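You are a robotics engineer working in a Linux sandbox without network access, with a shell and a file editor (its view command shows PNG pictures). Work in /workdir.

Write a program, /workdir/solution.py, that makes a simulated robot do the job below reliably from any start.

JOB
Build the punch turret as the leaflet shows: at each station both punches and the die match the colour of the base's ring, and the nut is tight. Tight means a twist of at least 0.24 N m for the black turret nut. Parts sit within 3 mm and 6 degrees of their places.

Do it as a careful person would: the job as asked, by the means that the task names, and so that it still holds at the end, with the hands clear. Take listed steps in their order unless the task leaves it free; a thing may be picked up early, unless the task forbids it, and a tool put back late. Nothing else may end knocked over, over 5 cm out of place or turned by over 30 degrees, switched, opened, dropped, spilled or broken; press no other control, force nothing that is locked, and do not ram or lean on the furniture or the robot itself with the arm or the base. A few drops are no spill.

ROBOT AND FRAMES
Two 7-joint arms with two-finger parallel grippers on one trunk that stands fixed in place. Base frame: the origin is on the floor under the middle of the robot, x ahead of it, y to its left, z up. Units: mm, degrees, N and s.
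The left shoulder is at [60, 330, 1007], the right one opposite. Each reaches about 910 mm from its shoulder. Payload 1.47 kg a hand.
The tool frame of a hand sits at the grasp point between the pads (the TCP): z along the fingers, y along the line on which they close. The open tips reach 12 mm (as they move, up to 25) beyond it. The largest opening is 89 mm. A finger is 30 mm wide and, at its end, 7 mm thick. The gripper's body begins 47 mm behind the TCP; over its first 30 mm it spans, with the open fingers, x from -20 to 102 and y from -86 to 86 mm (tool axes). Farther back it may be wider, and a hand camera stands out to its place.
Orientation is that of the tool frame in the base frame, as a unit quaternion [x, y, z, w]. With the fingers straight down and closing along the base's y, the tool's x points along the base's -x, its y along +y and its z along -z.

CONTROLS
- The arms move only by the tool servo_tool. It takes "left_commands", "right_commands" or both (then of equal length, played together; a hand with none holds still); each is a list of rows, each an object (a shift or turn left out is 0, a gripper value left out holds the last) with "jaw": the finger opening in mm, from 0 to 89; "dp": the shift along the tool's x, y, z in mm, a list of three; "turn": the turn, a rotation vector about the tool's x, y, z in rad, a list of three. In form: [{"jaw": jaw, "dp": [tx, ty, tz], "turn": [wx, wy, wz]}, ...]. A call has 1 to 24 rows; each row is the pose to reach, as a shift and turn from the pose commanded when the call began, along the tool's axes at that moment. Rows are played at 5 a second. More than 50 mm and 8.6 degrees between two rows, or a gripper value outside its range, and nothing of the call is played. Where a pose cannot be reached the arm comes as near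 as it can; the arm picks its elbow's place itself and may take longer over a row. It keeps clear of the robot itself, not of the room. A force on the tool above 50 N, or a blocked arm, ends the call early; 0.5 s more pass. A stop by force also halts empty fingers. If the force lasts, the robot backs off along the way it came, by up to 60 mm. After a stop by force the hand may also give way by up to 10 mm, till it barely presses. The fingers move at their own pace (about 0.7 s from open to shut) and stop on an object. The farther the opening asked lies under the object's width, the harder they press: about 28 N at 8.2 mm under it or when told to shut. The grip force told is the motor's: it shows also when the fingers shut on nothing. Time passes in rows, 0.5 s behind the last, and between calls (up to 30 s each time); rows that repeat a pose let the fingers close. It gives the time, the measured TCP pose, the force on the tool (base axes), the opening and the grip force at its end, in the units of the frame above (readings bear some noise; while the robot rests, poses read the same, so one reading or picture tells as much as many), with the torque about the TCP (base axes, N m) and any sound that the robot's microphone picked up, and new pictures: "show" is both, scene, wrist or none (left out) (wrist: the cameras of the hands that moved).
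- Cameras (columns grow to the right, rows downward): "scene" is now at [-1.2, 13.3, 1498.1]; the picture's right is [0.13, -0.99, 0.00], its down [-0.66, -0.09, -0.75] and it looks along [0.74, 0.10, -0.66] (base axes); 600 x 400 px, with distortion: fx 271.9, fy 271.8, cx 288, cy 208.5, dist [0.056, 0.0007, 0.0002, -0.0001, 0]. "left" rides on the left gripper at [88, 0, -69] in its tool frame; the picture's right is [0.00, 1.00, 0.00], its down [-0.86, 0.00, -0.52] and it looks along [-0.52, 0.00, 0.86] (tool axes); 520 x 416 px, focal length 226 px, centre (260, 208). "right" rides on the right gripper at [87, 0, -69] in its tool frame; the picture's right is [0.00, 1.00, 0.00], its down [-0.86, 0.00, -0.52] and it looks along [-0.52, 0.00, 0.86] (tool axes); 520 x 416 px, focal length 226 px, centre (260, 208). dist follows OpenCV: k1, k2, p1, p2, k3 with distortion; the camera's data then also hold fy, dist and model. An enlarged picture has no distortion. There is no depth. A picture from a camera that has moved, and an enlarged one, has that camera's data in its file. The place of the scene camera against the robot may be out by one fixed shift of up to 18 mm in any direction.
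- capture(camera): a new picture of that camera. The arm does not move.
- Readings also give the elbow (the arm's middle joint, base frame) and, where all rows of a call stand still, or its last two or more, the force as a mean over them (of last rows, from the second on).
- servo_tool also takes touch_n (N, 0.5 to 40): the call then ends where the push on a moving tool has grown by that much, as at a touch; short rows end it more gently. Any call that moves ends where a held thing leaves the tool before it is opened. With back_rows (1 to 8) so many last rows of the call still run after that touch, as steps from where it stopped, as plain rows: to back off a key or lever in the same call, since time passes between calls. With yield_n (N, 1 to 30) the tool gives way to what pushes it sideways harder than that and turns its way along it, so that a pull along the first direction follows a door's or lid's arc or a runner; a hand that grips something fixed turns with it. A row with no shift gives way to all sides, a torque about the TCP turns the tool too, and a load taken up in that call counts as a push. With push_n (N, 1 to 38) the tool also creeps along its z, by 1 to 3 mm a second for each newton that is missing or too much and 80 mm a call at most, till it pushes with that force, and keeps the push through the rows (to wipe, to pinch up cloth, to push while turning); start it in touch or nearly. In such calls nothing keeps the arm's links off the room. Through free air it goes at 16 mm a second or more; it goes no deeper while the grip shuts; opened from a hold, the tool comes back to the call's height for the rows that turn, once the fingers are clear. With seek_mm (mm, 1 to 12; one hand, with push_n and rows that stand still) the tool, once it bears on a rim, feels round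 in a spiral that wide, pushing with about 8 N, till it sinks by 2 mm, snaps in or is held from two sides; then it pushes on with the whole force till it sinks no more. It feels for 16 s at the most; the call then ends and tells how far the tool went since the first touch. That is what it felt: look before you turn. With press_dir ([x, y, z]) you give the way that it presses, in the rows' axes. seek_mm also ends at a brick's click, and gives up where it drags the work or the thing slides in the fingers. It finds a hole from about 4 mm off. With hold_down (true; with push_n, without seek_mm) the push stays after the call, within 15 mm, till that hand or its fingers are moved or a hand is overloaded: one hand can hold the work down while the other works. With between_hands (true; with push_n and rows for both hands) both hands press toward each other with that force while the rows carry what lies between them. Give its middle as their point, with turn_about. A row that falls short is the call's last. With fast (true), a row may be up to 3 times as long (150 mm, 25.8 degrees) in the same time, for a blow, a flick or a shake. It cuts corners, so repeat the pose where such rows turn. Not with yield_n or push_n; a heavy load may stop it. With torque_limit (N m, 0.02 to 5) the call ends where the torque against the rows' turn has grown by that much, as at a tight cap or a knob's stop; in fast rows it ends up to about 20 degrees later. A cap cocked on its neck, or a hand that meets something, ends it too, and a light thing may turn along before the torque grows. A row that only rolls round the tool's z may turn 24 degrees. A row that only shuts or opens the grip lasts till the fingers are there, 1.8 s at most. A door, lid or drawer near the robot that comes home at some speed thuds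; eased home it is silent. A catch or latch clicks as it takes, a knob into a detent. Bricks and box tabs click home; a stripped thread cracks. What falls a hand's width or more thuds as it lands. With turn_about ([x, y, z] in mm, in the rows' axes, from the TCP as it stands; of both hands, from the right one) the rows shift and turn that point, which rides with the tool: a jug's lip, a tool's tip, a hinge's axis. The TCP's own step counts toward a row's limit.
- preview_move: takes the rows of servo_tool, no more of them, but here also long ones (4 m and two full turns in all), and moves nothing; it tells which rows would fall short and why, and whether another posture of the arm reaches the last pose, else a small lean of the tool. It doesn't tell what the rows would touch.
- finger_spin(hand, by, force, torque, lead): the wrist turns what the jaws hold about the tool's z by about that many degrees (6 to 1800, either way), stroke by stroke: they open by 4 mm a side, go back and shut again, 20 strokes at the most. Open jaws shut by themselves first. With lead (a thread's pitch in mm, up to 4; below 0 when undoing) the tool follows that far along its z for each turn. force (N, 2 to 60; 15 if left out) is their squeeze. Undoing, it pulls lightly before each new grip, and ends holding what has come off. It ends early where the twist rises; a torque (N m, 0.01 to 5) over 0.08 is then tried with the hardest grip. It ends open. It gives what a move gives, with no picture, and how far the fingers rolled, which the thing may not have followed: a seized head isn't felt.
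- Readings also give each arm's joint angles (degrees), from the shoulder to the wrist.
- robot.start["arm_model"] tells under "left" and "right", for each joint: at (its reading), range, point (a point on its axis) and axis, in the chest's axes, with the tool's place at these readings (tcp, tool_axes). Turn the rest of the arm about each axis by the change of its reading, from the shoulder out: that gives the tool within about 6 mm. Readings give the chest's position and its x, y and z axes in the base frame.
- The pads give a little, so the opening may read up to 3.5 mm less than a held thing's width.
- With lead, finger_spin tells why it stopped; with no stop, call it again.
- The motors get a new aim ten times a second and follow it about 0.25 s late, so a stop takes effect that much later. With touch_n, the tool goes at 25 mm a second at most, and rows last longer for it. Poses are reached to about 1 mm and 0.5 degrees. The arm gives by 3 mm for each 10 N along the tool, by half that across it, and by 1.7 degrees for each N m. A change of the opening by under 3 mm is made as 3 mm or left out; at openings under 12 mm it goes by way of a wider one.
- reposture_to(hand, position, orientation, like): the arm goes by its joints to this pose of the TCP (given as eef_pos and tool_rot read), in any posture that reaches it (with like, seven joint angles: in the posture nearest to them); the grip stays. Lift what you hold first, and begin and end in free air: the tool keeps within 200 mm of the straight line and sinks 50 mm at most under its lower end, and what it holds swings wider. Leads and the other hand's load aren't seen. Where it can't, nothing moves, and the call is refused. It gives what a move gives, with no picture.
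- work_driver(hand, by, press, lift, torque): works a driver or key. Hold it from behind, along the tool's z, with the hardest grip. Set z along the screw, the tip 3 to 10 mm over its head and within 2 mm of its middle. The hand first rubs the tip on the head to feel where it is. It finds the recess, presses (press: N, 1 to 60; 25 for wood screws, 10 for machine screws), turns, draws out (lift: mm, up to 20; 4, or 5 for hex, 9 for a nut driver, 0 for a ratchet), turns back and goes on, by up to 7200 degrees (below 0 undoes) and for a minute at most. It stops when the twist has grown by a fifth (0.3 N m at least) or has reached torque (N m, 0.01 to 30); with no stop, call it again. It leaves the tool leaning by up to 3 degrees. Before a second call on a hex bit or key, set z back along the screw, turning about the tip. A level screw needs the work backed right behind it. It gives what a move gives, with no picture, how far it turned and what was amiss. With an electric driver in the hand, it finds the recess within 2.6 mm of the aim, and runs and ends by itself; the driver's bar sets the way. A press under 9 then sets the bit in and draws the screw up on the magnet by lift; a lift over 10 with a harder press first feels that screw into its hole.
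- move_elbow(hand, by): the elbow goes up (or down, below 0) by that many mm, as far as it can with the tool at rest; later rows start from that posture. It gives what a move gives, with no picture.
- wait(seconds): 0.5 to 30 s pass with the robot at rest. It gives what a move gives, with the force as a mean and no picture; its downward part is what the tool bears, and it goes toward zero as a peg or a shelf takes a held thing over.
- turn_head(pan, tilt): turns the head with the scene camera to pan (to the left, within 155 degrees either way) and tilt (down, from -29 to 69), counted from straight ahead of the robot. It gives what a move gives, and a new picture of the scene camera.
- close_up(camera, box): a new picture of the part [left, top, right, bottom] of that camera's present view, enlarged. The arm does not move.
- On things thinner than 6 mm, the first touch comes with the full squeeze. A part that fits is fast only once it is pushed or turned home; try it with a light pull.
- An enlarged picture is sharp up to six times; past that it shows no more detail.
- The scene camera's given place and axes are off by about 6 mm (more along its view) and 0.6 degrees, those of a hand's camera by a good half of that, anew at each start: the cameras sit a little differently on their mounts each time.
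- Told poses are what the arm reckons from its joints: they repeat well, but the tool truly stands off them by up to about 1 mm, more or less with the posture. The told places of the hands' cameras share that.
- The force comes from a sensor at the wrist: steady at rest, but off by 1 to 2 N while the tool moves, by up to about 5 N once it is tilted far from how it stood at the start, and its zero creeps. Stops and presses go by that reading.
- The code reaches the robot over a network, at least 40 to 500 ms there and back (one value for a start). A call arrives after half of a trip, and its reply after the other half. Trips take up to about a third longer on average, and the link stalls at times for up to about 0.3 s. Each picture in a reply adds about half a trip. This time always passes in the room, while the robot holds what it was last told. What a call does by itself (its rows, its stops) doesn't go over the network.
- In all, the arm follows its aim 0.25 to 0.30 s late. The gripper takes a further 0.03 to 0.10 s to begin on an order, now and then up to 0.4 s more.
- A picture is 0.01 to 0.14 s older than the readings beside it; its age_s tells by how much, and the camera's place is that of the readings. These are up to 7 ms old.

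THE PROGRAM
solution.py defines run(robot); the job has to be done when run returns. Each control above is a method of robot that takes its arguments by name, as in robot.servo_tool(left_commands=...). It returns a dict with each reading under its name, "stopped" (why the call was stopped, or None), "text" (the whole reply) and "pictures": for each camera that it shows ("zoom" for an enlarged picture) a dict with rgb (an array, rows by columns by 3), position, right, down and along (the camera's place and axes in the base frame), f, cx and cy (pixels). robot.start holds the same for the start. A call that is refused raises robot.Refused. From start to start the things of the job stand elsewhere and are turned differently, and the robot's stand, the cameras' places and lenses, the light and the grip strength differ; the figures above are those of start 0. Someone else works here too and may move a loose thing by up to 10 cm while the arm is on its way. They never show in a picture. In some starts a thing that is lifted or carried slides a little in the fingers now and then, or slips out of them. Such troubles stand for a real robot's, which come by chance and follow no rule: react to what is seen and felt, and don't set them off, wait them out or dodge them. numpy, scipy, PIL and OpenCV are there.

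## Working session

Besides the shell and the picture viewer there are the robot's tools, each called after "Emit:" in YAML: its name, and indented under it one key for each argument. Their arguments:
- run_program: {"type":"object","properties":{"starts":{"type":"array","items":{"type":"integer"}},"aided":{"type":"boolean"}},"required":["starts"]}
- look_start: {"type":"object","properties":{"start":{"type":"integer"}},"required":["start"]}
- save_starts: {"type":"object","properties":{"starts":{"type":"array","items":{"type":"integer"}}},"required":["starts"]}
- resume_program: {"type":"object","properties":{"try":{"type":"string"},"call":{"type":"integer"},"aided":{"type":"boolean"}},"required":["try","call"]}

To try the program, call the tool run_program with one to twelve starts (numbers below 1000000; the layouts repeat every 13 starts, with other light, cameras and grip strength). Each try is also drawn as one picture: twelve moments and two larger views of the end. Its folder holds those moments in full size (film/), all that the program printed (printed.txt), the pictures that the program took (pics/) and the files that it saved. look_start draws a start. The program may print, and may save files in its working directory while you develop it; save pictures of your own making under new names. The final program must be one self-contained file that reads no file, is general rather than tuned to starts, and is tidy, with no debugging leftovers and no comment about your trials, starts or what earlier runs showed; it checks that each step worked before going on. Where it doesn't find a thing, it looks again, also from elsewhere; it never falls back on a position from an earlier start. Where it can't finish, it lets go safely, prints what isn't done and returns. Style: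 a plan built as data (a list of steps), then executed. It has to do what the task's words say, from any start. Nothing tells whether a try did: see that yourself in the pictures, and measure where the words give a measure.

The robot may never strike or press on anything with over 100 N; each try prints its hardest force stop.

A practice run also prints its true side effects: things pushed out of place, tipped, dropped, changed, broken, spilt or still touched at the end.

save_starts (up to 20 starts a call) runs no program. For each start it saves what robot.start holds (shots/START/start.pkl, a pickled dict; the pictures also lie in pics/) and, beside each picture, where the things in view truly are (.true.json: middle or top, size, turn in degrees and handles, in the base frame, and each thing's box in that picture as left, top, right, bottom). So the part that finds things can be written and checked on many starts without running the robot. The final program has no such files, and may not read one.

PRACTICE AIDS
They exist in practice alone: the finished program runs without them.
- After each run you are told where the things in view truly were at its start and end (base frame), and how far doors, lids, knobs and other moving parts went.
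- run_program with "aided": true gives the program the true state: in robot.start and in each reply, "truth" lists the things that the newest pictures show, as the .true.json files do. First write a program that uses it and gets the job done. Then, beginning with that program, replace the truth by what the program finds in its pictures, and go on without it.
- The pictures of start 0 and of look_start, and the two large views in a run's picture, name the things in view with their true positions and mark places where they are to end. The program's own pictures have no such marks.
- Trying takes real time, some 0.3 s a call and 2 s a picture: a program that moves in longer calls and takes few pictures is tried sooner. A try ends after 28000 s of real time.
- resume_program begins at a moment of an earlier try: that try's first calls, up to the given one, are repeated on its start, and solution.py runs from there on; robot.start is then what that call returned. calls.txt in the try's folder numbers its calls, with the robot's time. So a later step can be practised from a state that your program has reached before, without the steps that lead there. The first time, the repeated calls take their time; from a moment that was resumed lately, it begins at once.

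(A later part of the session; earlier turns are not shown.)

```bash
cd /workdir && cat src/30_arm.py src/40_bench.py
```

```text
def round_the_turret(first, last, berth, pitch):
    """Spots from one to another that pass the turret on the robot's side at some distance, and stay over the bench."""
    ends = np.array([(bearing(p) % 360, length(p[:2]), p[2]) for p in (first - BASE_PLACE.p, last - BASE_PLACE.p)])
    angle, radius, z = np.linspace(*ends, int(abs(ends[1, 0] - ends[0, 0]) / pitch) + 3)[1:-1].T
    spots = BASE_PLACE.p + compass(angle) * np.maximum(radius, berth)[:, None] + UP * z[:, None]
    spots[:, 0] = np.maximum(spots[:, 0], BASE_PLACE.p[0] - berth)
    return [first, *spots, last]


class Arm:
    """One arm with its hand camera: readings, straight moves and moves by the joints."""

    def __init__(self, robot, side):
        self.robot, self.side = robot, side
        self.kin = Kinematics(robot.start, side)
        self.mount = ORIGIN
        self.load = self.grasp = self.load_width = self.taken_from = None
        self.note(robot.start)
        self.aim = self.pose
        whole = View(robot.start['pictures'][side], self.mount)
        self.lens, self.optics = self.pose.inverse() * whole.camera, (whole.f, whole.centre, whole.size)

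    def note(self, reply):
        """Takes over the readings of a reply, and notices when the load has gone."""
        def read(name):
            return np.array(reply[f'{self.side}_{name}'], float)
        self.pose = Pose(read('eef_pos'), Rot.from_quat(read('tool_rot')).as_matrix())
        self.joints = np.radians(read('joint angles'))
        self.force, self.width = read('contact_force'), float(read('gripper_width'))
        self.stopped = reply['stopped'] or ''
        if self.stopped:
            self.aim = self.pose
        if self.load:
            part = self.load
            part.pose = self.pose * self.grasp
            if self.width < self.load_width - 7 or 'left the tool' in self.stopped:
                self.load, part.lost = None, True
                raise Setback(f'the {part} slipped out of the {self.side} hand')

    def rest(self, seconds=0.5):
        self.note(self.robot.wait(seconds=seconds))

    def servo(self, rows, **options):
        self.note(self.robot.servo_tool(**{self.side + '_commands': rows}, **options))

    def move(self, goal, step=30.0, **options):
        """Straight move of the commanded pose; tells whether it ran to its end."""
        while True:
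            change = self.aim.inverse() * goal
            spin = turn_of(change.rot)
            count = max(1, int(np.ceil(max(length(change.p) / step, length(spin) / 6))))
            shares = np.arange(1, min(count, 24) + 1) / count
            self.aim = self.aim * Pose(change.p * shares[-1], turn(spin * shares[-1]))
            self.servo([{'dp': list(change.p * s), 'turn': list(np.radians(spin) * s)} for s in shares], **options)
            if self.stopped or count <= 24:
                return not self.stopped

    def shift(self, offset, **options):
        return self.move(self.aim.shifted(offset), **options)

    def set_jaw(self, jaw):
        if abs(jaw - self.width) > 2:
            self.servo([{'jaw': float(jaw)}])

    def settle(self, goal, point=PAD_MIDDLE, within=0.4):
        """Gently brings a point of the tool to where the goal has it; gives the distance that is left."""
        for _ in range(5):
            miss, twist = goal(point) - self.pose(point), turn_of(goal.rot @ self.pose.rot.T)
            if length(miss * [1, 1, 0.5]) < within and length(twist) < 0.5:
                break
            gain = 1.0 if length(miss) > 2 else 0.6
            rot = turn(twist * gain * (length(twist) > 0.35)) @ self.aim.rot
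            if not self.move(Pose(self.aim(point) + gain * miss - rot @ point, rot), touch_n=7):
                break
        return length(goal(point) - self.pose(point))

    def postures(self, tool, columns):
        """The usable postures for a pose and their costs: elbow high, joints and reach to spare."""
        q, elbow, wrist, spare = self.kin.postures(tool.p, tool.rot)
        if not len(q):
            return q, np.zeros(0)
        to_limit = np.minimum(q - self.kin.low, self.kin.high - q).min(1)
        room = link_gaps(tool, elbow, wrist, columns)
        cost = (np.clip(1260 - elbow[:, 2], 0, None) / 60 + 0.5 * abs(q[:, 2]) + 0.3 * abs(q[:, 4])
                + 8 * np.clip(0.35 - to_limit, 0, 1) + np.clip(35 - spare, 0, None) / 8
                + 4 * np.clip(0.25 - abs(q[:, 5]), 0, 1) + np.clip(45 - room, 0, None) / 8)
        usable = (room > 8) & (elbow[:, 2] > self.kin.shoulder[2] + 70)
        return q[usable], cost[usable]

    def posture(self, tool, columns, near=None, pull=1.5):
        """The best posture for a pose and its cost, which may include the joints' way from another."""
        q, cost = self.postures(tool, columns)
        if not len(q):
            return None, np.inf
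        if near is not None:
            cost = cost + pull * np.linalg.norm(q - near, axis=1)
        return q[np.argmin(cost)], cost.min()

    def body(self):
        """Points of the gripper and of what it carries."""
        points = hand_points(int(self.width) + 1)[::3]
        return np.vstack([points, self.grasp(self.load.hull())]) if self.load else points

    def first_usable(self, poses, columns):
        """The first of some poses that the arm reaches with room round the hand, else the last."""
        return next((pose for pose in poses if gaps(pose(self.body()), columns).min() > 10
                     and self.posture(pose, columns)[0] is not None), poses[-1])

    def rooms(self, q0, q1, columns):
        """The clearances of the points of hand and load, and of the forearm, on the way between two postures."""
        body = self.body()
        for q in np.linspace(q0, q1, int(abs(np.subtract(q1, q0)).max() / 0.04) + 2):
            p, rot, joints, _ = self.kin.forward(q)
            tool = Pose(p, rot)
            yield np.append(gaps(tool(body), columns), link_gaps(tool, joints[3:4], joints[5:6], columns) + 10)

    def home(self):
        side = np.sign(self.kin.shoulder[1])
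        return Pose(self.kin.shoulder + [360, 150 * side, 190], attitude(15 * side, 25))

    def follow(self, poses, last, columns):
        """The smoothest chain of postures through some poses that ends in a given one, or None."""
        chains, costs = self.joints[None, None], np.zeros(1)
        for q, cost in (*(self.postures(pose, columns) for pose in poses), (last[None], 0)):
            if not len(q):
                return None
            totals = costs[:, None] + 4 * ((chains[:, -1, None] - q) ** 2).sum(2)
            chains, costs = np.concatenate([chains[totals.argmin(0)], q[:, None]], 1), totals.min(0) + 0.3 * cost
        return list(chains[0]) if abs(np.diff(chains[0], axis=0)).max() < 1.6 else None

    def low_ways(self, goal, q, columns):
        """Ways that keep a load close to the bench: straight or round the turret, and rising only near the goal."""
        twist, body = turn_of(goal.rot @ self.pose.rot.T), self.body()
        rises = {0, 25, 60, 120, max(0, round(goal.p[2] - self.pose.p[2]))}
        ways = product(rises, (0, 50, 110), (0, 100, 130), (1, 3))
        for rise, back, berth, fineness in sorted(ways, key=lambda way: np.dot(way, (2, 1, 0.7, 40))):
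            first, high = self.pose.shifted(UP * rise), goal.shifted(rear_of(goal) * back)
            last = high.p + UP * min(0, first.p[2] - high.p[2])
            if berth:
                spots = round_the_turret(first.p, last, berth, 45 / fineness)
            else:
                count = max(length(last - first.p) / 130, length(twist) / 40)
                spots = np.linspace(first.p, last, int(count * fineness) + 2)
            poses = [Pose(spot, turn(twist * share) @ first.rot)
                     for spot, share in zip(spots, np.linspace(0, 1, len(spots)))]
            if back and high.p[2] > last[2] + 10:
                poses.append(high)
            poses = [pose for pose in poses if min(length(pose.p - end.p) for end in (self.pose, goal)) > 10]
            if all(pose.p[0] > BENCH_EDGE + 30 and gaps(pose(body), columns).min() > 8 for pose in poses):
                yield self.follow(poses, q, columns)

    def high_ways(self, goal, q, columns):
        """Ways by postures above and behind the two ends and high over the bench, the shortest first."""
        def exits(tool, near):
            back = unit((self.kin.shoulder - tool.p) * [1, 1, 0])
            above = [self.posture(tool.shifted(rise * UP + retreat * back), columns, near, 6)[0]
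                     for rise, retreat in ((50, 20), (110, 0), (110, 60), (170, 100))]
            above = [[via] for via in above if via is not None]
            aloft = [self.posture(Pose(self.kin.shoulder * [1, y, 1] + [400, 0, z], rot), columns, near, 6)[0]
                     for y, z, rot in product((0.5, 1.2), (230, 350), (tool.rot, attitude(0, 30)))]
            return [[]] + above + [first + [via] for first in [[]] + above[1:2] for via in aloft if via is not None]
        yield [self.joints, q]
        ways = [[self.joints, *a, *b[::-1], q] for a, b in product(exits(self.pose, self.joints), exits(goal, q))]
        yield from sorted(ways, key=lambda way: sum(length(b - a) + 1 for a, b in zip(way, way[1:])))

    def travel(self, goal, columns, near=None):
        """Goes by the joints to a pose in free air, on a way that clears all known things."""
        q, _ = self.posture(goal, columns, near)
        if q is None:
            raise Setback(f'the {self.side} arm cannot reach {goal.p.round()}')
        at_ends = np.minimum(*(next(self.rooms(end, end, columns)) for end in (self.joints, q))) - 3

        @lru_cache(maxsize=None)
        def is_clear(q0, q1, margin):
            return all((room >= np.minimum(margin, at_ends)).all() for room in self.rooms(q0, q1, columns))
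        choices = [(self.low_ways, 10)] * bool(self.load)
        for ways, margin in choices + [(self.high_ways, margin) for margin in (25, 10, at_ends.min())]:
            for way in filter(None, ways(goal, q, columns)):
                if all(is_clear(tuple(a), tuple(b), margin) for a, b in zip(way, way[1:])):
                    for via in way[1:]:
                        self.swing(via)
                    return
        raise Setback(f'no clear way for the {self.side} arm to {goal.p.round()}')

    def swing(self, q, splits=5):
        """Moves the joints evenly to a posture, in halves where the way bulges or is refused."""
        path = np.array([self.kin.forward(k)[0] for k in np.linspace(self.joints, q, 9)])
        bulge = np.linalg.norm(np.linspace(path[0], path[-1], 9) - path, axis=1).max()
        p, rot, _, _ = self.kin.forward(q)
        try:
            if bulge < 40:
                reply = self.robot.reposture_to(hand=self.side, position=list(p), like=list(np.degrees(q)),
                                                orientation=list(Rot.from_matrix(rot).as_quat()))
                self.aim = Pose(p, rot)
                self.note(reply)
                if self.stopped:
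                    raise Setback(f'the {self.side} arm was stopped: {self.stopped}')
                return
        except self.robot.Refused:
            pass
        if not splits:
            raise Setback(f'the {self.side} arm refuses to go to {p.round()}')
        self.swing((self.joints + q) / 2, splits - 1)
        self.swing(q, splits - 1)

    def viewpoint(self, point, heading, tilt, distance):
        """The tool pose from which the camera sees a point just above the fingers."""
        rot = attitude(heading, tilt)
        return Pose(point - rot @ self.lens([0, -0.15 * distance, distance]), rot)

    def look(self, parts, margin):
        """A view of the hand camera, enlarged to show some parts with a margin round them."""
        camera, (f, middle, size) = self.pose * self.lens * self.mount, self.optics
        seen = camera.inverse()(np.vstack([parts[0].middle, *(part.edges(camera.p)[:, :3] for part in parts)]))
        depths = np.maximum(seen[:, 2:], 50)
        low, high = (np.clip(middle + f * (seen[:, :2] + side) / depths, 0, size) for side in (-margin, margin))
        half = np.clip(((high.max(0) - low.min(0)) / size).max(), 1 / 6, 1) * size / 2
        centre = np.clip((high.max(0) + low.min(0)) / 2, half, size - half)
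        box = [int(round(v)) for v in (*(centre - half), *(centre + half))]
        picture = self.robot.close_up(camera=self.side, box=box)['pictures']['zoom']
        return View(picture, self.mount, max(1, FINEST_PIXEL * picture['f'] / depths.mean()), self.pose, self.width)
FAINT_MATCH, GOOD_MATCH, CLEAR_MATCH = 0.35, 0.46, 0.9
LEAFLET_LEAN = 23
LOOSE_PART_TOP = BENCH_HEIGHT + 105
ANY_LOOSE_PART = column((BENCH_EDGE + 250, 0), LOOSE_PART_TOP, 400)
BOARD_SLOTS = {'die table': [(-135, 0)], 'guide': [(35, 0)], 'spacer': [(170, -40)], 'nut': [(170, 40)]}
RACK_SLOTS = {kind: [(x, y) for y in (-93, -31, 31, 93)]
              for kind, x in (('die', -75), ('lower punch', 0), ('upper punch', 85))}

# Expected errors of a pose: three shifts and three turns.
ON_LEVEL = (4, 4, 0.7, 0.2, 0.2, 5)
ON_AXIS = (0.7, 0.7, 4, 0.5, 0.5, 1)
STANDING = (4, 4, 4, 0.7, 0.7, 5)
IN_HAND = (4, 4, 4, 0.8, 0.8, 5)
HANGING = (4, 4, 4, 0.15, 0.15, 5)
SLIPPED = (4, 4, 4, 3, 3, 5)
TUMBLED = (5, 5, 5, 6, 6, 8)


def grid(xs, ys, pitch):
    return [np.array([x, y, 0.0]) for x, y in product(*(range(low, high + 1, pitch) for low, high in (xs, ys)))]


def most_central(views, point):
    return min(views, key=lambda view: abs(view.project(point) / view.size - 0.5).max())


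class Bench:
    """What is believed to stand on the bench, and the means to check that in pictures."""

    def __init__(self):
        self.parts = [Part(kind, colour) for kind, colour in KIT]
        self.fixtures, self.leaflet = [], None
        self.base = self.parts[0]

    def things(self, *skip):
        return [thing for thing in self.parts + self.fixtures if thing.pose and not thing.lost and thing not in skip]

    def columns(self, *skip):
        """Everything that the arms must keep clear of; what is not yet found is covered by one broad column."""
        columns = [column((BENCH_EDGE + 1000, 0), BENCH_HEIGHT, 0, 1000, 2000), column((0, 0), 1600, 170)]
        if self.turret()[0] not in self.things():
            columns.append(column((BENCH_EDGE + 250, 0), BENCH_HEIGHT + self.base.height + 6, 280))
        elif not self.fixtures:
            columns.append(ANY_LOOSE_PART)
        return np.array(columns + [each for thing in self.things(*skip) for each in thing.columns()])

    def plate(self, kind):
        return next(part for part in self.parts if part.kind == kind)

    def built(self):
        return [part for part in self.parts if part.fitted or part is self.base]

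    def turret(self):
        """The uppermost plate of the turret, followed by the parts that sit fast in it."""
        plate = [part for part in self.built() if part.kind in PLATES][-1]
        return [plate] + [part for part in self.parts if part.fitted and part.kind in ('die', 'upper punch')
                          and HANDLING[part.kind].plate == plate.kind]

    def carry_along(self, moved, before):
        """Applies the change of the first of some moved parts to the rest of the turret."""
        change = moved[0].pose * before.inverse()
        for part in self.built():
            if part not in moved:
                part.pose = change * part.pose

    def seat(self, kind, station):
        """Where a part of some kind belongs."""
        plate = self.plate(HANDLING[kind].plate).pose
        spot = plate(UP * HANDLING[kind].seat + (0 if station is None else STATIONS[station]))
        return Pose(spot).spun(plate.yaw)

    def level(self, spot, *skip):
        """The point of the highest broad surface over a spot."""
        columns = self.columns(self.leaflet, *skip)
        broad = columns[(columns[:, 3:6].max(1) > 30) & (columns[:, 2] < BENCH_HEIGHT + 200)]
        point = np.array([*spot[:2], BENCH_HEIGHT])
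        return point + UP * max(0, rise_to_clear(point[None], broad, 0))

    def rest_on_level(self, part):
        """Sets a part that seems nearly to stand on end, or to rest on the surface under it, exactly so."""
        if abs(wrap(part.pose.lean, 180)) < 4:
            upright = Pose(part.middle - UP * part.height / 2).spun(part.pose.yaw)
            part.pose = upright if part.pose.lean < 90 else part.reversed(upright)
        points = part.pose(part.hull())
        lowest = points[np.argmin(points[:, 2])]
        sunk = self.level(lowest, part)[2] - lowest[2]
        part.pose = part.pose.shifted(UP * (sunk if part.lies and abs(sunk) < 3 else max(0, BENCH_HEIGHT - lowest[2])))

    def lift_needed(self, part, pose):
        """How far a part at a pose must rise to come free of the hole or post that it may be in or on."""
        return max(0, rise_to_clear(pose(part.hull()), self.columns(part), 1))

    def match(self, parts, view, reach, slack, slips=()):
        """Moves some parts as one body to where a view shows them; tells whether it shows them near there.

        The slips are changes of their pose to start from as well; one is believed only if it fits much better.
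        """
        others = self.things(*parts)
        taken = [part for part in others if part.colour and part.colour == parts[0].colour and not part.fitted]

        def best_of(changes, slack):
            starts = []
            for change in changes:
                copies = [part.at(change * part.pose) for part in parts]
                score, shift = view.best_shift(copies, others, reach, taken)
                starts.append((score, [copy.at(copy.pose.shifted(shift)) for copy in copies]))
            return max(((align(copies, [view], others, slack, 2.5), copies)
                        for _, copies in sorted(starts, key=lambda start: -start[0])[:8]), key=lambda trial: trial[0])
        fit, moved = best_of([ORIGIN], slack)
        if slips and fit.share < CLEAR_MATCH:
            slipped = best_of(slips, SLIPPED)
            if slipped[0].evidence > fit.evidence + 12:
                fit, moved = slipped
        for part, copy in zip(parts, moved) if fit.share >= GOOD_MATCH else ():
            part.pose = copy.pose
        return fit.share >= GOOD_MATCH

    def hunt(self, part, views, spots, poses, reach, holder=None):
        """Tries some poses round each spot; gives the likeliest poses of a part with their fits, best first."""
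        others, roof = self.things(part), self.turret()[0].kind
        taken = [other for other in others if other.kind in HANDLING and not {part.kind, other.kind} & set(PLATES)
                 and not (other.fitted and HANDLING[other.kind].plate != roof)]
        alike = [other for other in taken if part.colour in (None, other.colour)]

        def screen(guess):
            return [Fixture(holder, Pose([*guess.pose.p[:2], BENCH_HEIGHT]))] if holder else []
        guesses = []
        for spot in spots:
            view = most_central(views, spot)
            for pose in poses:
                guess = part.at(pose.shifted(spot))
                score, shift = view.best_shift([guess], screen(guess), reach, alike)
                guesses.append((score, view, part.at(guess.pose.shifted(shift))))
        found, tried = [], []
        for _, view, guess in sorted(guesses, key=lambda guess: -guess[0])[:300]:
            points = guess.pose(guess.hull())
            hidden = np.any([other.hides(points, view.camera.p) for other in others] + [points[:, 2] < 0], 0)
            if hidden.mean() < 0.75 and sum(length(guess.middle - middle) < 20 for middle in tried) < 6:
                tried.append(guess.middle)
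                slack = TUMBLED if 10 < guess.pose.lean < 170 else ON_LEVEL if holder else STANDING
                fit = align([guess], [view], screen(guess) or others, slack, 4)
                if fit.share > FAINT_MATCH and all(length(guess.middle - other.middle) > other.radius + 5
                                                   for other in taken):
                    found.append((fit, guess.pose))
            if len(tried) == 18:
                break
        return sorted(found, key=lambda find: -find[0].evidence)

    def holder_pose(self, slots):
        """Where a holder must stand for most of the parts to be in its slots."""
        found = [(np.array(slots[part.kind]), part.pose.p[:2]) for part in self.things() if part.kind in slots]
        if len(found) < 2:
            raise Setback('the board or the rack is not in view')

        def misfit(x):
            spin = turn(UP * x[2])[:2, :2]
            return np.concatenate([min(places @ spin.T + x[:2] - p, key=length) for places, p in found])
        start = np.mean([p - places.mean(0) for places, p in found], 0)
        x, y, yaw = least_squares(misfit, [*start, 0], loss='cauchy', f_scale=3).x
        return Pose([x, y, BENCH_HEIGHT]).spun(yaw)

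    def lay_out_fixtures(self, view):
        """Infers the board and the rack from where the parts stand, and finds the leaflet behind them in a view."""
        board, rack = self.holder_pose(BOARD_SLOTS), self.holder_pose(RACK_SLOTS)
        self.fixtures = [Fixture('board', board), Fixture('rack plate', rack), Fixture('lower block', rack),
                         Fixture('upper block', rack * Pose([RACK_SLOTS['upper punch'][0][0], 0, 0]))]
        trials = []
        for x, yaw in product(rack.p[0] + np.arange(190, 400, 40), np.arange(-12, 13, 2)):
            leaflet = Fixture('leaflet', Pose([x, 0, BENCH_HEIGHT], turn(UP * yaw) @ turn([0, LEAFLET_LEAN, 0])))
            score, shift = view.best_shift([leaflet], [], 80)
            trials.append((score, leaflet.at(leaflet.pose.shifted(shift))))
        best = [leaflet for _, leaflet in sorted(trials, key=lambda trial: -trial[0])[:10]]
        self.leaflet = max(best, key=lambda leaflet: align([leaflet], [view], [], (20, 20, 1, 0.2, 1, 3), 8))
        self.fixtures.append(self.leaflet)
```

```bash
cd /workdir && cat src/50_eyes.py src/60_plan.py
```

```text
WORK_AREA = (480, 880), (-300, 400)
LEAFLET_AREA = (800, 1100), (-280, 220)
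WHOLE_BENCH = (440, 940), (-700, 700)

# Views of a hand camera: tilt and distance, for calibrating also the heading from the shoulder's line of sight.
CALIBRATION_VIEWS = [(0, 35, 380), (-60, 50, 265), (60, 50, 265), (0, 50, 265), (-30, 35, 450), (30, 60, 330)]
SEARCH_VIEWS = [(35, 270), (55, 260), (55, 330), (45, 400)]


class Lookout:
    """Finds the parts with the head's and the hands' cameras."""

    def __init__(self, robot, bench, arms):
        self.robot, self.bench, self.arms = robot, bench, arms
        self.mount = ORIGIN

    def park(self, but=None):
        for arm in self.arms:
            if arm is not but and length(arm.pose.p - arm.home().p) > 15:
                arm.travel(arm.home(), self.bench.columns(arm.load))

    def scene_views(self, area, zoom=3.3, heights=(BENCH_HEIGHT, BENCH_HEIGHT + 100)):
        """Enlarged, overlapping views of the head camera that cover an area of the bench."""
        self.park()
        whole = View(self.robot.capture(camera='scene')['pictures']['scene'], self.mount)
        pixels = whole.project(np.array(list(product(*area, heights))))
        size = np.int32(whole.size / zoom)
        low, high = pixels.min(0) - 15, pixels.max(0) + 15 - size
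        middle = (low + high) / 2
        first, last = (np.clip(p, 0, whole.size - size) for p in (np.minimum(low, middle), np.maximum(high, middle)))
        counts = np.ceil((last - first) / (size - 50)).astype(int) + 1
        views = []
        for corner in np.int32(list(product(*map(np.linspace, first, last, counts)))):
            picture = self.robot.close_up(camera='scene', box=[*corner.tolist(), *(corner + size).tolist()])
            views.append(View(picture['pictures']['zoom'], self.mount, max(1, picture['pictures']['zoom']['f'] / 850)))
        return views

    def side_view(self):
        """The head camera's view of the turret, corrected to agree with where that is believed to stand."""
        plate = self.bench.turret()[0]
        believed, (x, y, z) = plate.pose, plate.middle[:, None]
        view = self.scene_views((x, y), 5, z)[0]
        self.bench.match([plate], view, 15, STANDING)
        view.told, plate.pose = believed * plate.pose.inverse() * view.told, believed
        return view

    def spot_in_stock(self, part, views):
        """Looks for a part that stands as it was laid out."""
        how = HANDLING[part.kind]
        spots = [spot + UP * (BENCH_HEIGHT + how.stock) for spot in grid(*WORK_AREA, 100)]
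        found = self.bench.hunt(part, views, spots, part.resting(), 60, how.holder or 'board')
        part.lost = not found
        part.pose = Pose(np.mean(spots, 0)) if part.lost else found[0][1]

    def calibrate(self, arm):
        """Works out how the hand camera sits on its mount, from several views of the base."""
        bench, base, sightings = self.bench, self.bench.base, []
        if base not in bench.things():
            self.spot_in_stock(base, self.scene_views(WORK_AREA))
        if base.lost:
            self.search(base)
        self.park(but=arm)
        for turned, tilt, distance in CALIBRATION_VIEWS:
            goal = arm.viewpoint(base.pose(UP * 30), bearing(base.pose.p - arm.kin.shoulder) + turned, tilt, distance)
            if arm.posture(goal, bench.columns())[0] is None:
                continue
            arm.travel(goal, bench.columns())
            arm.rest()
            view = arm.look([base], 30 if sightings else 60)
            if not bench.match([base], view, 25 if sightings else 55, (15, 15, 15, 1, 1, 5)):
                base.lost = True
                raise Setback('the base is not where it was')
            sightings.append((view, base.pose))
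            base.pose = Pose([*base.pose.p[:2], BENCH_HEIGHT]).spun(base.pose.yaw)
        mount, pose, misfit = solve_mount(sightings, base.pose, (4, 4, 8, 0.35, 0.35, 0.35), (30, 30, 0.05, 5))
        if len(sightings) < 3 or misfit > 2:
            raise Setback(f'the views of the {arm.side} hand camera do not agree')
        arm.mount, base.pose = arm.mount * mount, pose

    def survey(self):
        """Corrects the head camera by the base, and finds all other parts with it."""
        bench, views = self.bench, self.scene_views(WORK_AREA)
        view, seen = most_central(views, bench.base.pose.p), bench.base.at(bench.base.pose)
        if not bench.match([seen], view, 45, (20, 20, 20, 1, 1, 5)):
            self.search(bench.base)
            raise Setback('the base is not where it was')
        change, _, _ = solve_mount([(view, seen.pose)], bench.base.pose, (12, 12, 15, 0.5, 0.5, 0.5), 4 * [0.4])
        self.mount = self.mount * change
        for view in views:
            view.mount = self.mount
        for part in bench.parts[1:]:
            part.lost = True
        for part in bench.parts[1:]:
            self.spot_in_stock(part, views)
        bench.lay_out_fixtures(self.scene_views(LEAFLET_AREA, 2)[0])

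    def go_and_see(self, point, unlike=()):
        """Brings a free hand's camera to where it sees a point from above, away from some views; gives that arm."""
        columns, options = np.vstack([self.bench.columns(), ANY_LOOSE_PART]), []
        for arm, turned, (tilt, distance) in product(self.arms, range(-80, 81, 40), SEARCH_VIEWS):
            goal = arm.viewpoint(point, bearing(point - arm.kin.shoulder) + turned, tilt, distance)
            sight = unit(goal(arm.lens.p) - point)
            if (arm.load or gaps(goal(arm.body()), columns).min() < 15
                    or any(length(sight - unit(view.camera.p - point)) < 0.35 for view in unlike)):
                continue
            around = point + 5 * UP + compass(np.arange(0, 360, 45)) * 6
            hidden = np.any([thing.hides(around, goal(arm.lens.p)) for thing in self.bench.things()
                             if length((thing.middle - point)[:2]) > 20], 0).mean()
            cost = arm.posture(goal, columns)[1] + distance / 50 + length(goal.p - arm.pose.p) / 300 + 15 * hidden
            options.append((cost, arm, goal))
        cost, arm, goal = min(options, key=lambda option: option[0], default=(np.inf, None, None))
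        if np.isinf(cost):
            return None
        self.park(but=arm)
        arm.travel(goal, columns)
        arm.rest()
        return arm

    def outlooks(self, part):
        """Ever wider sets of views, each with the spots of the bench that it covers and the slopes to try there."""
        def from_above(centre):
            arm = self.go_and_see(self.bench.level(centre))
            if arm:
                view = arm.look([part.at(Pose(self.bench.level(centre)))], 150)
                yield [view], [centre + step for step in grid((-100, 100), (-100, 100), 100)], (0, -25, 25, -60)
        last = np.clip(part.middle, *np.array([*WHOLE_BENCH, (0, 0)]).T)
        yield from from_above(last)
        yield self.scene_views(WHOLE_BENCH), grid(*WHOLE_BENCH, 100), (0,)
        for centre in sorted(grid((500, 800), (-525, 525), 150), key=lambda centre: length(centre - last)):
            yield from from_above(centre)

    def search(self, part):
        """Finds a part that has been moved or dropped, however it has come to rest."""
        bench, last, seats, tried = self.bench, part.pose, [], []
        part.lost = True
        self.arms[0].rest(2)
        for arm in self.arms:
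            if arm.pose.p[2] < LOOSE_PART_TOP + 45:
                arm.shift(UP * (LOOSE_PART_TOP + 50 - arm.pose.p[2]))
        if part is not bench.base and not part.fitted and bench.plate(HANDLING[part.kind].plate) in bench.built():
            seats = [bench.seat(part.kind, station) for station in (range(4) if part.colour else [None])]
            seats = [seat.p + UP * rise for seat in seats for rise in (0, bench.lift_needed(part, seat))]
        for views, spots, slopes in self.outlooks(part):
            if part.fitted or part is bench.base:
                spots, slopes = [np.array([*spot[:2], last.p[2]]) for spot in spots], ()
            else:
                spots = [bench.level(spot) for spot in spots] + seats
            found = bench.hunt(part, views, spots, part.resting(slopes), 60)
            for fit, guess in [(fit, part.at(pose)) for fit, pose in found]:
                if sum(length(guess.middle - middle) < 30 for middle in tried) < 1 + (fit is found[0][0]):
                    tried.append(guess.middle)
                    if self.confirm(part, guess):
                        return
        part.pose, part.misses = last, part.misses + 1
        raise Setback(f'the {part} is nowhere to be seen')

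    def confirm(self, part, guess):
        """Checks from two sides whether a lost part is near a guess, and takes it as found if so."""
        bench, attitudes = self.bench, part.attitudes(range(-60, 61, 15))
        taken, views, sightings = [], [], []
        while len(views) < 2:
            arm = len(taken) < 2 + len(views) and self.go_and_see(guess.middle, taken)
            if not arm:
                return False
            taken.append(arm.look([guess], 45))
            found = bench.hunt(part, taken[-1:], [guess.middle], attitudes, 35)
            if found and found[0][0].share >= GOOD_MATCH:
                guess = part.at(found[0][1])
                views.append(taken[-1])
                sightings.append(guess)
        middle = crossing(views, [sighting.middle for sighting in sightings])
        trials = sorted((part.at(pose.shifted(middle)) for pose in attitudes),
                        key=lambda trial: -sum(view.best_shift([trial], [], 3)[0] for view in views))
        results = [(align([trial], views, bench.things(), TUMBLED, 3), trial) for trial in sightings + trials[:8]]
        for _, trial in sorted(results, key=lambda result: result[0])[-2:] if part.kind not in PLATES else ():
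            twin = trial.lookalike()
            results.append((align([twin], views, bench.things(), TUMBLED, 3), twin))
        fit, best = max(results, key=lambda result: result[0])
        if fit.share < GOOD_MATCH:
            return False
        twist = wrap(part.pose.yaw - best.pose.yaw)
        part.pose, part.lost = best.pose.spun(twist - wrap(twist, 90)), False
        bench.rest_on_level(part)
        return True

    def sight(self, arm, part, reach, slack=STANDING):
        """Corrects where a loose part is believed to rest."""
        if not self.bench.match([part], arm.look([part], reach), reach, slack):
            part.lost = True
            raise Setback(f'the {part} is not where it was')

    def sight_turret(self, view):
        """Corrects where the turret is believed to stand; tells whether the view shows it."""
        group = self.bench.turret()
        before = group[0].pose
        if not self.bench.match(group, view, 12, (3, 3, 0.5, 0.1, 0.1, 2)):
            return False
        self.bench.carry_along(group, before)
        return True

    def sight_load(self, arm, view):
        """Corrects how the load is believed to sit in the hand; tells whether the view shows it."""
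        part, pads = arm.load, arm.pose(PAD_MIDDLE)
        slips = [Pose(pads, turn(arm.pose.rot[:, 1] * angle)) * Pose(-pads - part.pose.axis * slide)
                 for angle, slide in product((-22, -13, -6, 0, 6, 13, 22), range(-6, 31, 6))]
        hangs_by_its_head = pads[2] - part.middle[2] > 45
        seen = self.bench.match([part], view, 7, *((HANGING, ()) if hangs_by_its_head else (IN_HAND, slips)))
        arm.grasp = arm.pose.inverse() * part.pose
        return seen

    def ring_colours(self):
        """The colours of the base's rings, station by station."""
        base, tints = self.bench.base, np.zeros(4)
        centres = STATIONS + UP * base.shape.solids[0][2]
        for _ in centres:
            arm = self.go_and_see(base.pose(centres[np.argmin(abs(tints))]))
            view = arm.look([base], 15)
            if not self.sight_turret(view):
                base.lost = True
                raise Setback('the base is not where it was')
            for station, centre in enumerate(centres):
                ring = base.pose(centre + compass(np.arange(0, 360, 10)) * 17.5)
                pixels = view.project(ring)
                seen = view.shows(pixels) & ~base.hides(ring, view.camera.p)
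                tints[station] += view.sample(pixels[None])[0, seen, 1].sum()
            if abs(tints).min() > 60 and (tints > 0).sum() == 2:
                return ['red' if tint > 0 else 'green' for tint in tints]
        raise Setback('the colours of the rings are unclear')
HOVER = 10.0

Pick = namedtuple('Pick', 'cost arm hold tool width jaw posture')
Place = namedtuple('Place', 'cost spin posture')
Shove = namedtuple('Shove', 'cost arm tool stroke posture')


def cheapest(options):
    return min((option for option in options if option and np.isfinite(option.cost)),
               key=lambda option: option.cost, default=None)


def holds_on(part, lean):
    """The tool poses in a part's frame that suit it at some lean, each with a cost and the width between the pads."""
    how = HANDLING[part.kind]
    holds = [(3 * rank, hold_of(grip), grip.width) for rank, grip in enumerate(how.grips) if lean < 45]
    for (rank, grip), shallower, mirrored in product(enumerate(how.side_grips), (0, 3.5), (False, True)):
        if lean > 10 and not (mirrored and grip.tilt == 90):
            hold = hold_of(grip._replace(ahead=grip.ahead + shallower))
            holds.append((1 + rank + shallower, part.reversed(ORIGIN) * hold if mirrored else hold, grip.width))
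    return sorted(holds, key=lambda hold: hold[0])


class Planner:
    """Chooses the arm, the grip and the directions from which a part is taken and set down."""

    def __init__(self, bench, arms):
        self.bench, self.arms = bench, arms

    @staticmethod
    def stance(arm, tool, jaw, rise, columns, least=0.5):
        """The cost and the posture of working at a tool pose, with some room to the sides and to rise from it."""
        outward = tool.axis @ unit((tool.p - arm.kin.shoulder) * [1, 1, 0])
        points = tool(hand_points(int(jaw)))
        if tool.axis[2] > -0.2 or outward < -0.55:
            return np.inf, None
        out, over = offsets(points[points[:, 2] < points[:, 2].min() + 25], columns)
        if out[over < 0.5].min(initial=np.inf) < least:
            return np.inf, None
        q, cost = arm.posture(tool, columns)
        if q is None:
            return np.inf, None
        room = gaps(points, higher_than(columns, points[:, 2].min() - 0.5)).min()
        if room < 0.5:
            return np.inf, None
        cost = max(cost, arm.posture(tool.shifted(UP * rise), columns, q)[1]) + 1 - outward
        return cost + 0.1 * max(0, 25 - room) + 0.7 * max(0, 12 - room) + 2 * max(0, 4 - room), q

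    def picks(self, part, pose, least=0.5):
        """The ways to take a part at a pose, in lists of those that lead to the same choice of placings."""
        columns, rise = self.bench.columns(part), max(self.bench.lift_needed(part, pose) + 15, 55)
        spins = range(0, 360, 90 if part.kind == 'base' else 10)
        for (penalty, hold, width), arm in product(holds_on(part, pose.lean), self.arms):
            picks, jaw = [], width + (9 if part.at(pose).lies else 16)
            for spun in (ORIGIN.spun(spin) * hold for spin in spins):
                cost, q = self.stance(arm, pose * spun, jaw, rise, columns, least)
                if np.isfinite(cost):
                    picks.append(Pick(cost + penalty, arm, spun, pose * spun, width, jaw, q))
            yield from [[pick] for pick in picks] if part.kind in PLATES else filter(None, [picks])

    def shortfall(self, part, tool, width, margin=2):
        """How far over a tool pose the hand has to let go of a part, so as to touch nothing."""
        return max(0, rise_to_clear(tool(hand_points(int(width) + 8)), self.bench.columns(part), margin) + 1)

    def place(self, arm, part, hold, width, target, fall, spins=None):
        """The best way to set a held part down at a target, into which it may fall by some height."""
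        columns, entry = self.bench.columns(part), self.bench.lift_needed(part, target) + HOVER
        options = []
        for spin in spins or range(0, 360, 90 if part.kind in PLATES else 5):
            tool = target.spun(spin) * hold
            if tool.axis[2] > -0.2 or not len(arm.kin.postures(tool.p, tool.rot)[0]):
                continue
            for drop in {self.shortfall(part, tool, width, margin) for margin in (2, 7)} if fall else [0]:
                if drop <= fall:
                    cost, q = self.stance(arm, tool.shifted(UP * drop), width + 8, entry - drop, columns)
                    options.append(Place(cost + drop / 4, spin, q))
        return cheapest(options)

    def transfer(self, part, picks, target, fall, spins=None):
        """The best of some picks from which a part can be set down at a target, or None."""
        best = None
        for alike in sorted(picks, key=lambda alike: cheapest(alike).cost):
            first = cheapest(alike)
            if best and best.cost < first.cost + 2:
                break
            place = self.place(first.arm, part, first.hold, first.width, target, fall, spins)
            for pick in alike if place else ():
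                swing = (target.spun(place.spin) * first.hold).rot @ pick.tool.rot.T
                best = cheapest([best, pick._replace(cost=pick.cost + place.cost + length(turn_of(swing)) / 50)])
        return best

    def rests(self, part):
        """Poses on free bench in front of the robot in which a part can be left, upright ones first."""
        columns, hull = self.bench.columns(part), part.hull()
        spots = sorted(grid((460, 760), (-420, 380), 50), key=lambda spot: length(spot - [540, 60, 0]))
        upright, *others = part.resting((0,))
        lying = [pose for pose in others if part.at(pose).lies and abs(pose.axis[0]) > 0.7][::2]
        for poses in ([upright] * (part.kind != 'upper punch'), lying):
            for spot, pose in product([self.bench.level(spot, part) for spot in spots], poses):
                points = pose.shifted(spot)(hull)
                around = spot + compass(np.arange(0, 360, 45)) * (np.ptp(points[:, :2], axis=0).max() / 2 + 10)
                if (gaps(points, higher_than(columns, spot[2] + 1)).min() > 18
                        and gaps(around - 0.5 * UP, columns).max() < 0):
                    yield pose.shifted(spot)

    def relay(self, part, picks, seat):
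        """A pick and a place to rest from which a part can be taken afresh for its seat, or None."""
        for lies, rests in groupby(self.rests(part), lambda rest: part.at(rest).lies):
            usable = [alike for alike in picks if lies or alike[0].hold.axis[2] < -0.2]
            for rest in islice(rests, 40 if usable else 0):
                pick = self.transfer(part, usable, rest, 6)
                if pick and self.transfer(part, islice(self.picks(part, rest), 4), seat, HANDLING[part.kind].fall):
                    return pick, rest
        return None

    def push(self, part, stroke):
        """The best way to push a part along a stroke with the shut fingers, or None."""
        columns, own, way = self.bench.columns(part), np.array(part.columns()), unit(stroke)
        across, options = np.cross(UP, way), []
        hull = part.pose(part.hull())
        breadth = np.ptp(hull @ across)
        for heading, tilt, aside in product(range(0, 360, 90), (0, 20, 40), (0, -0.25, 0.25, -0.45, 0.45)):
            rot = attitude(bearing(way) + heading, tilt)
            hand = hand_points(0) @ rot.T
            lowest = hand[:, 2].min()
            tool = Pose(part.middle + across * aside * (breadth + 5) - rot[:, 2] * [24, 24, 0] - UP * (lowest + 8), rot)
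            tips = tool.p + hand[hand[:, 2] < lowest + 50]
            back = way * next(d for d in range(8, 300, 2) if gaps(tips - way * d, own).min() > 3.5)
            travel = stroke + way * cdist(tips - back, hull).min()
            path = np.linspace(-back, travel - back, int(length(travel) / 12) + 2)
            swept = np.vstack(tips + path[:, None])
            rise = max(0, rise_to_clear(swept, columns, 2) + 2)
            if gaps(swept + UP * rise, own).min() < -5:
                for arm in self.arms:
                    stances = [self.stance(arm, tool.shifted(step + UP * rise), 0, 60, columns)
                               for step in (path[0], path.mean(0), path[-1])]
                    cost = max(cost for cost, _ in stances) + rise / 2 + 8 * abs(aside) + length(back) / 10
                    options.append(Shove(cost, arm, tool.shifted(UP * rise - back), travel, stances[0][1]))
        return cheapest(options)

    def shove(self, part):
        """The shortest push that brings a part to where a hand can take it, else the one that frees it most."""
        hull, floor, doubtful = part.pose(part.hull()), self.bench.level(part.middle, part)[2], []
        walls = higher_than(self.bench.columns(part), hull[:, 2].min() + 3)
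        turns = range(0, 360, 30) if part.height < 50 else (90, 270, 0, 180, 7, 187, -7, 173, 15, 195, -15, 165)
        for distance, way in product((20, 45, 80, 120, 170, 230), compass(bearing(part.pose.axis) + np.array(turns))):
            rooms = [gaps(hull + way * step, walls).min() for step in range(0, distance + 1, 5)]
            end = self.bench.level(part.middle + way * distance, part)
            rolls_to_edge = way[0] < -0.5 and abs(way @ part.pose.axis) < 0.9 and end[0] < BENCH_EDGE + 150
            if min(rooms) < min(rooms[0], 2) - 2.5 or end[0] < BENCH_EDGE + 40 or rolls_to_edge:
                continue
            shove = self.push(part, way * distance)
            if shove and any(self.picks(part, part.pose.shifted(way * distance + UP * min(0, end[2] - floor)), 4)):
                return shove
            doubtful.append(shove and shove._replace(cost=shove.cost / 10 - rooms[-1]))
        return cheapest(doubtful)
```

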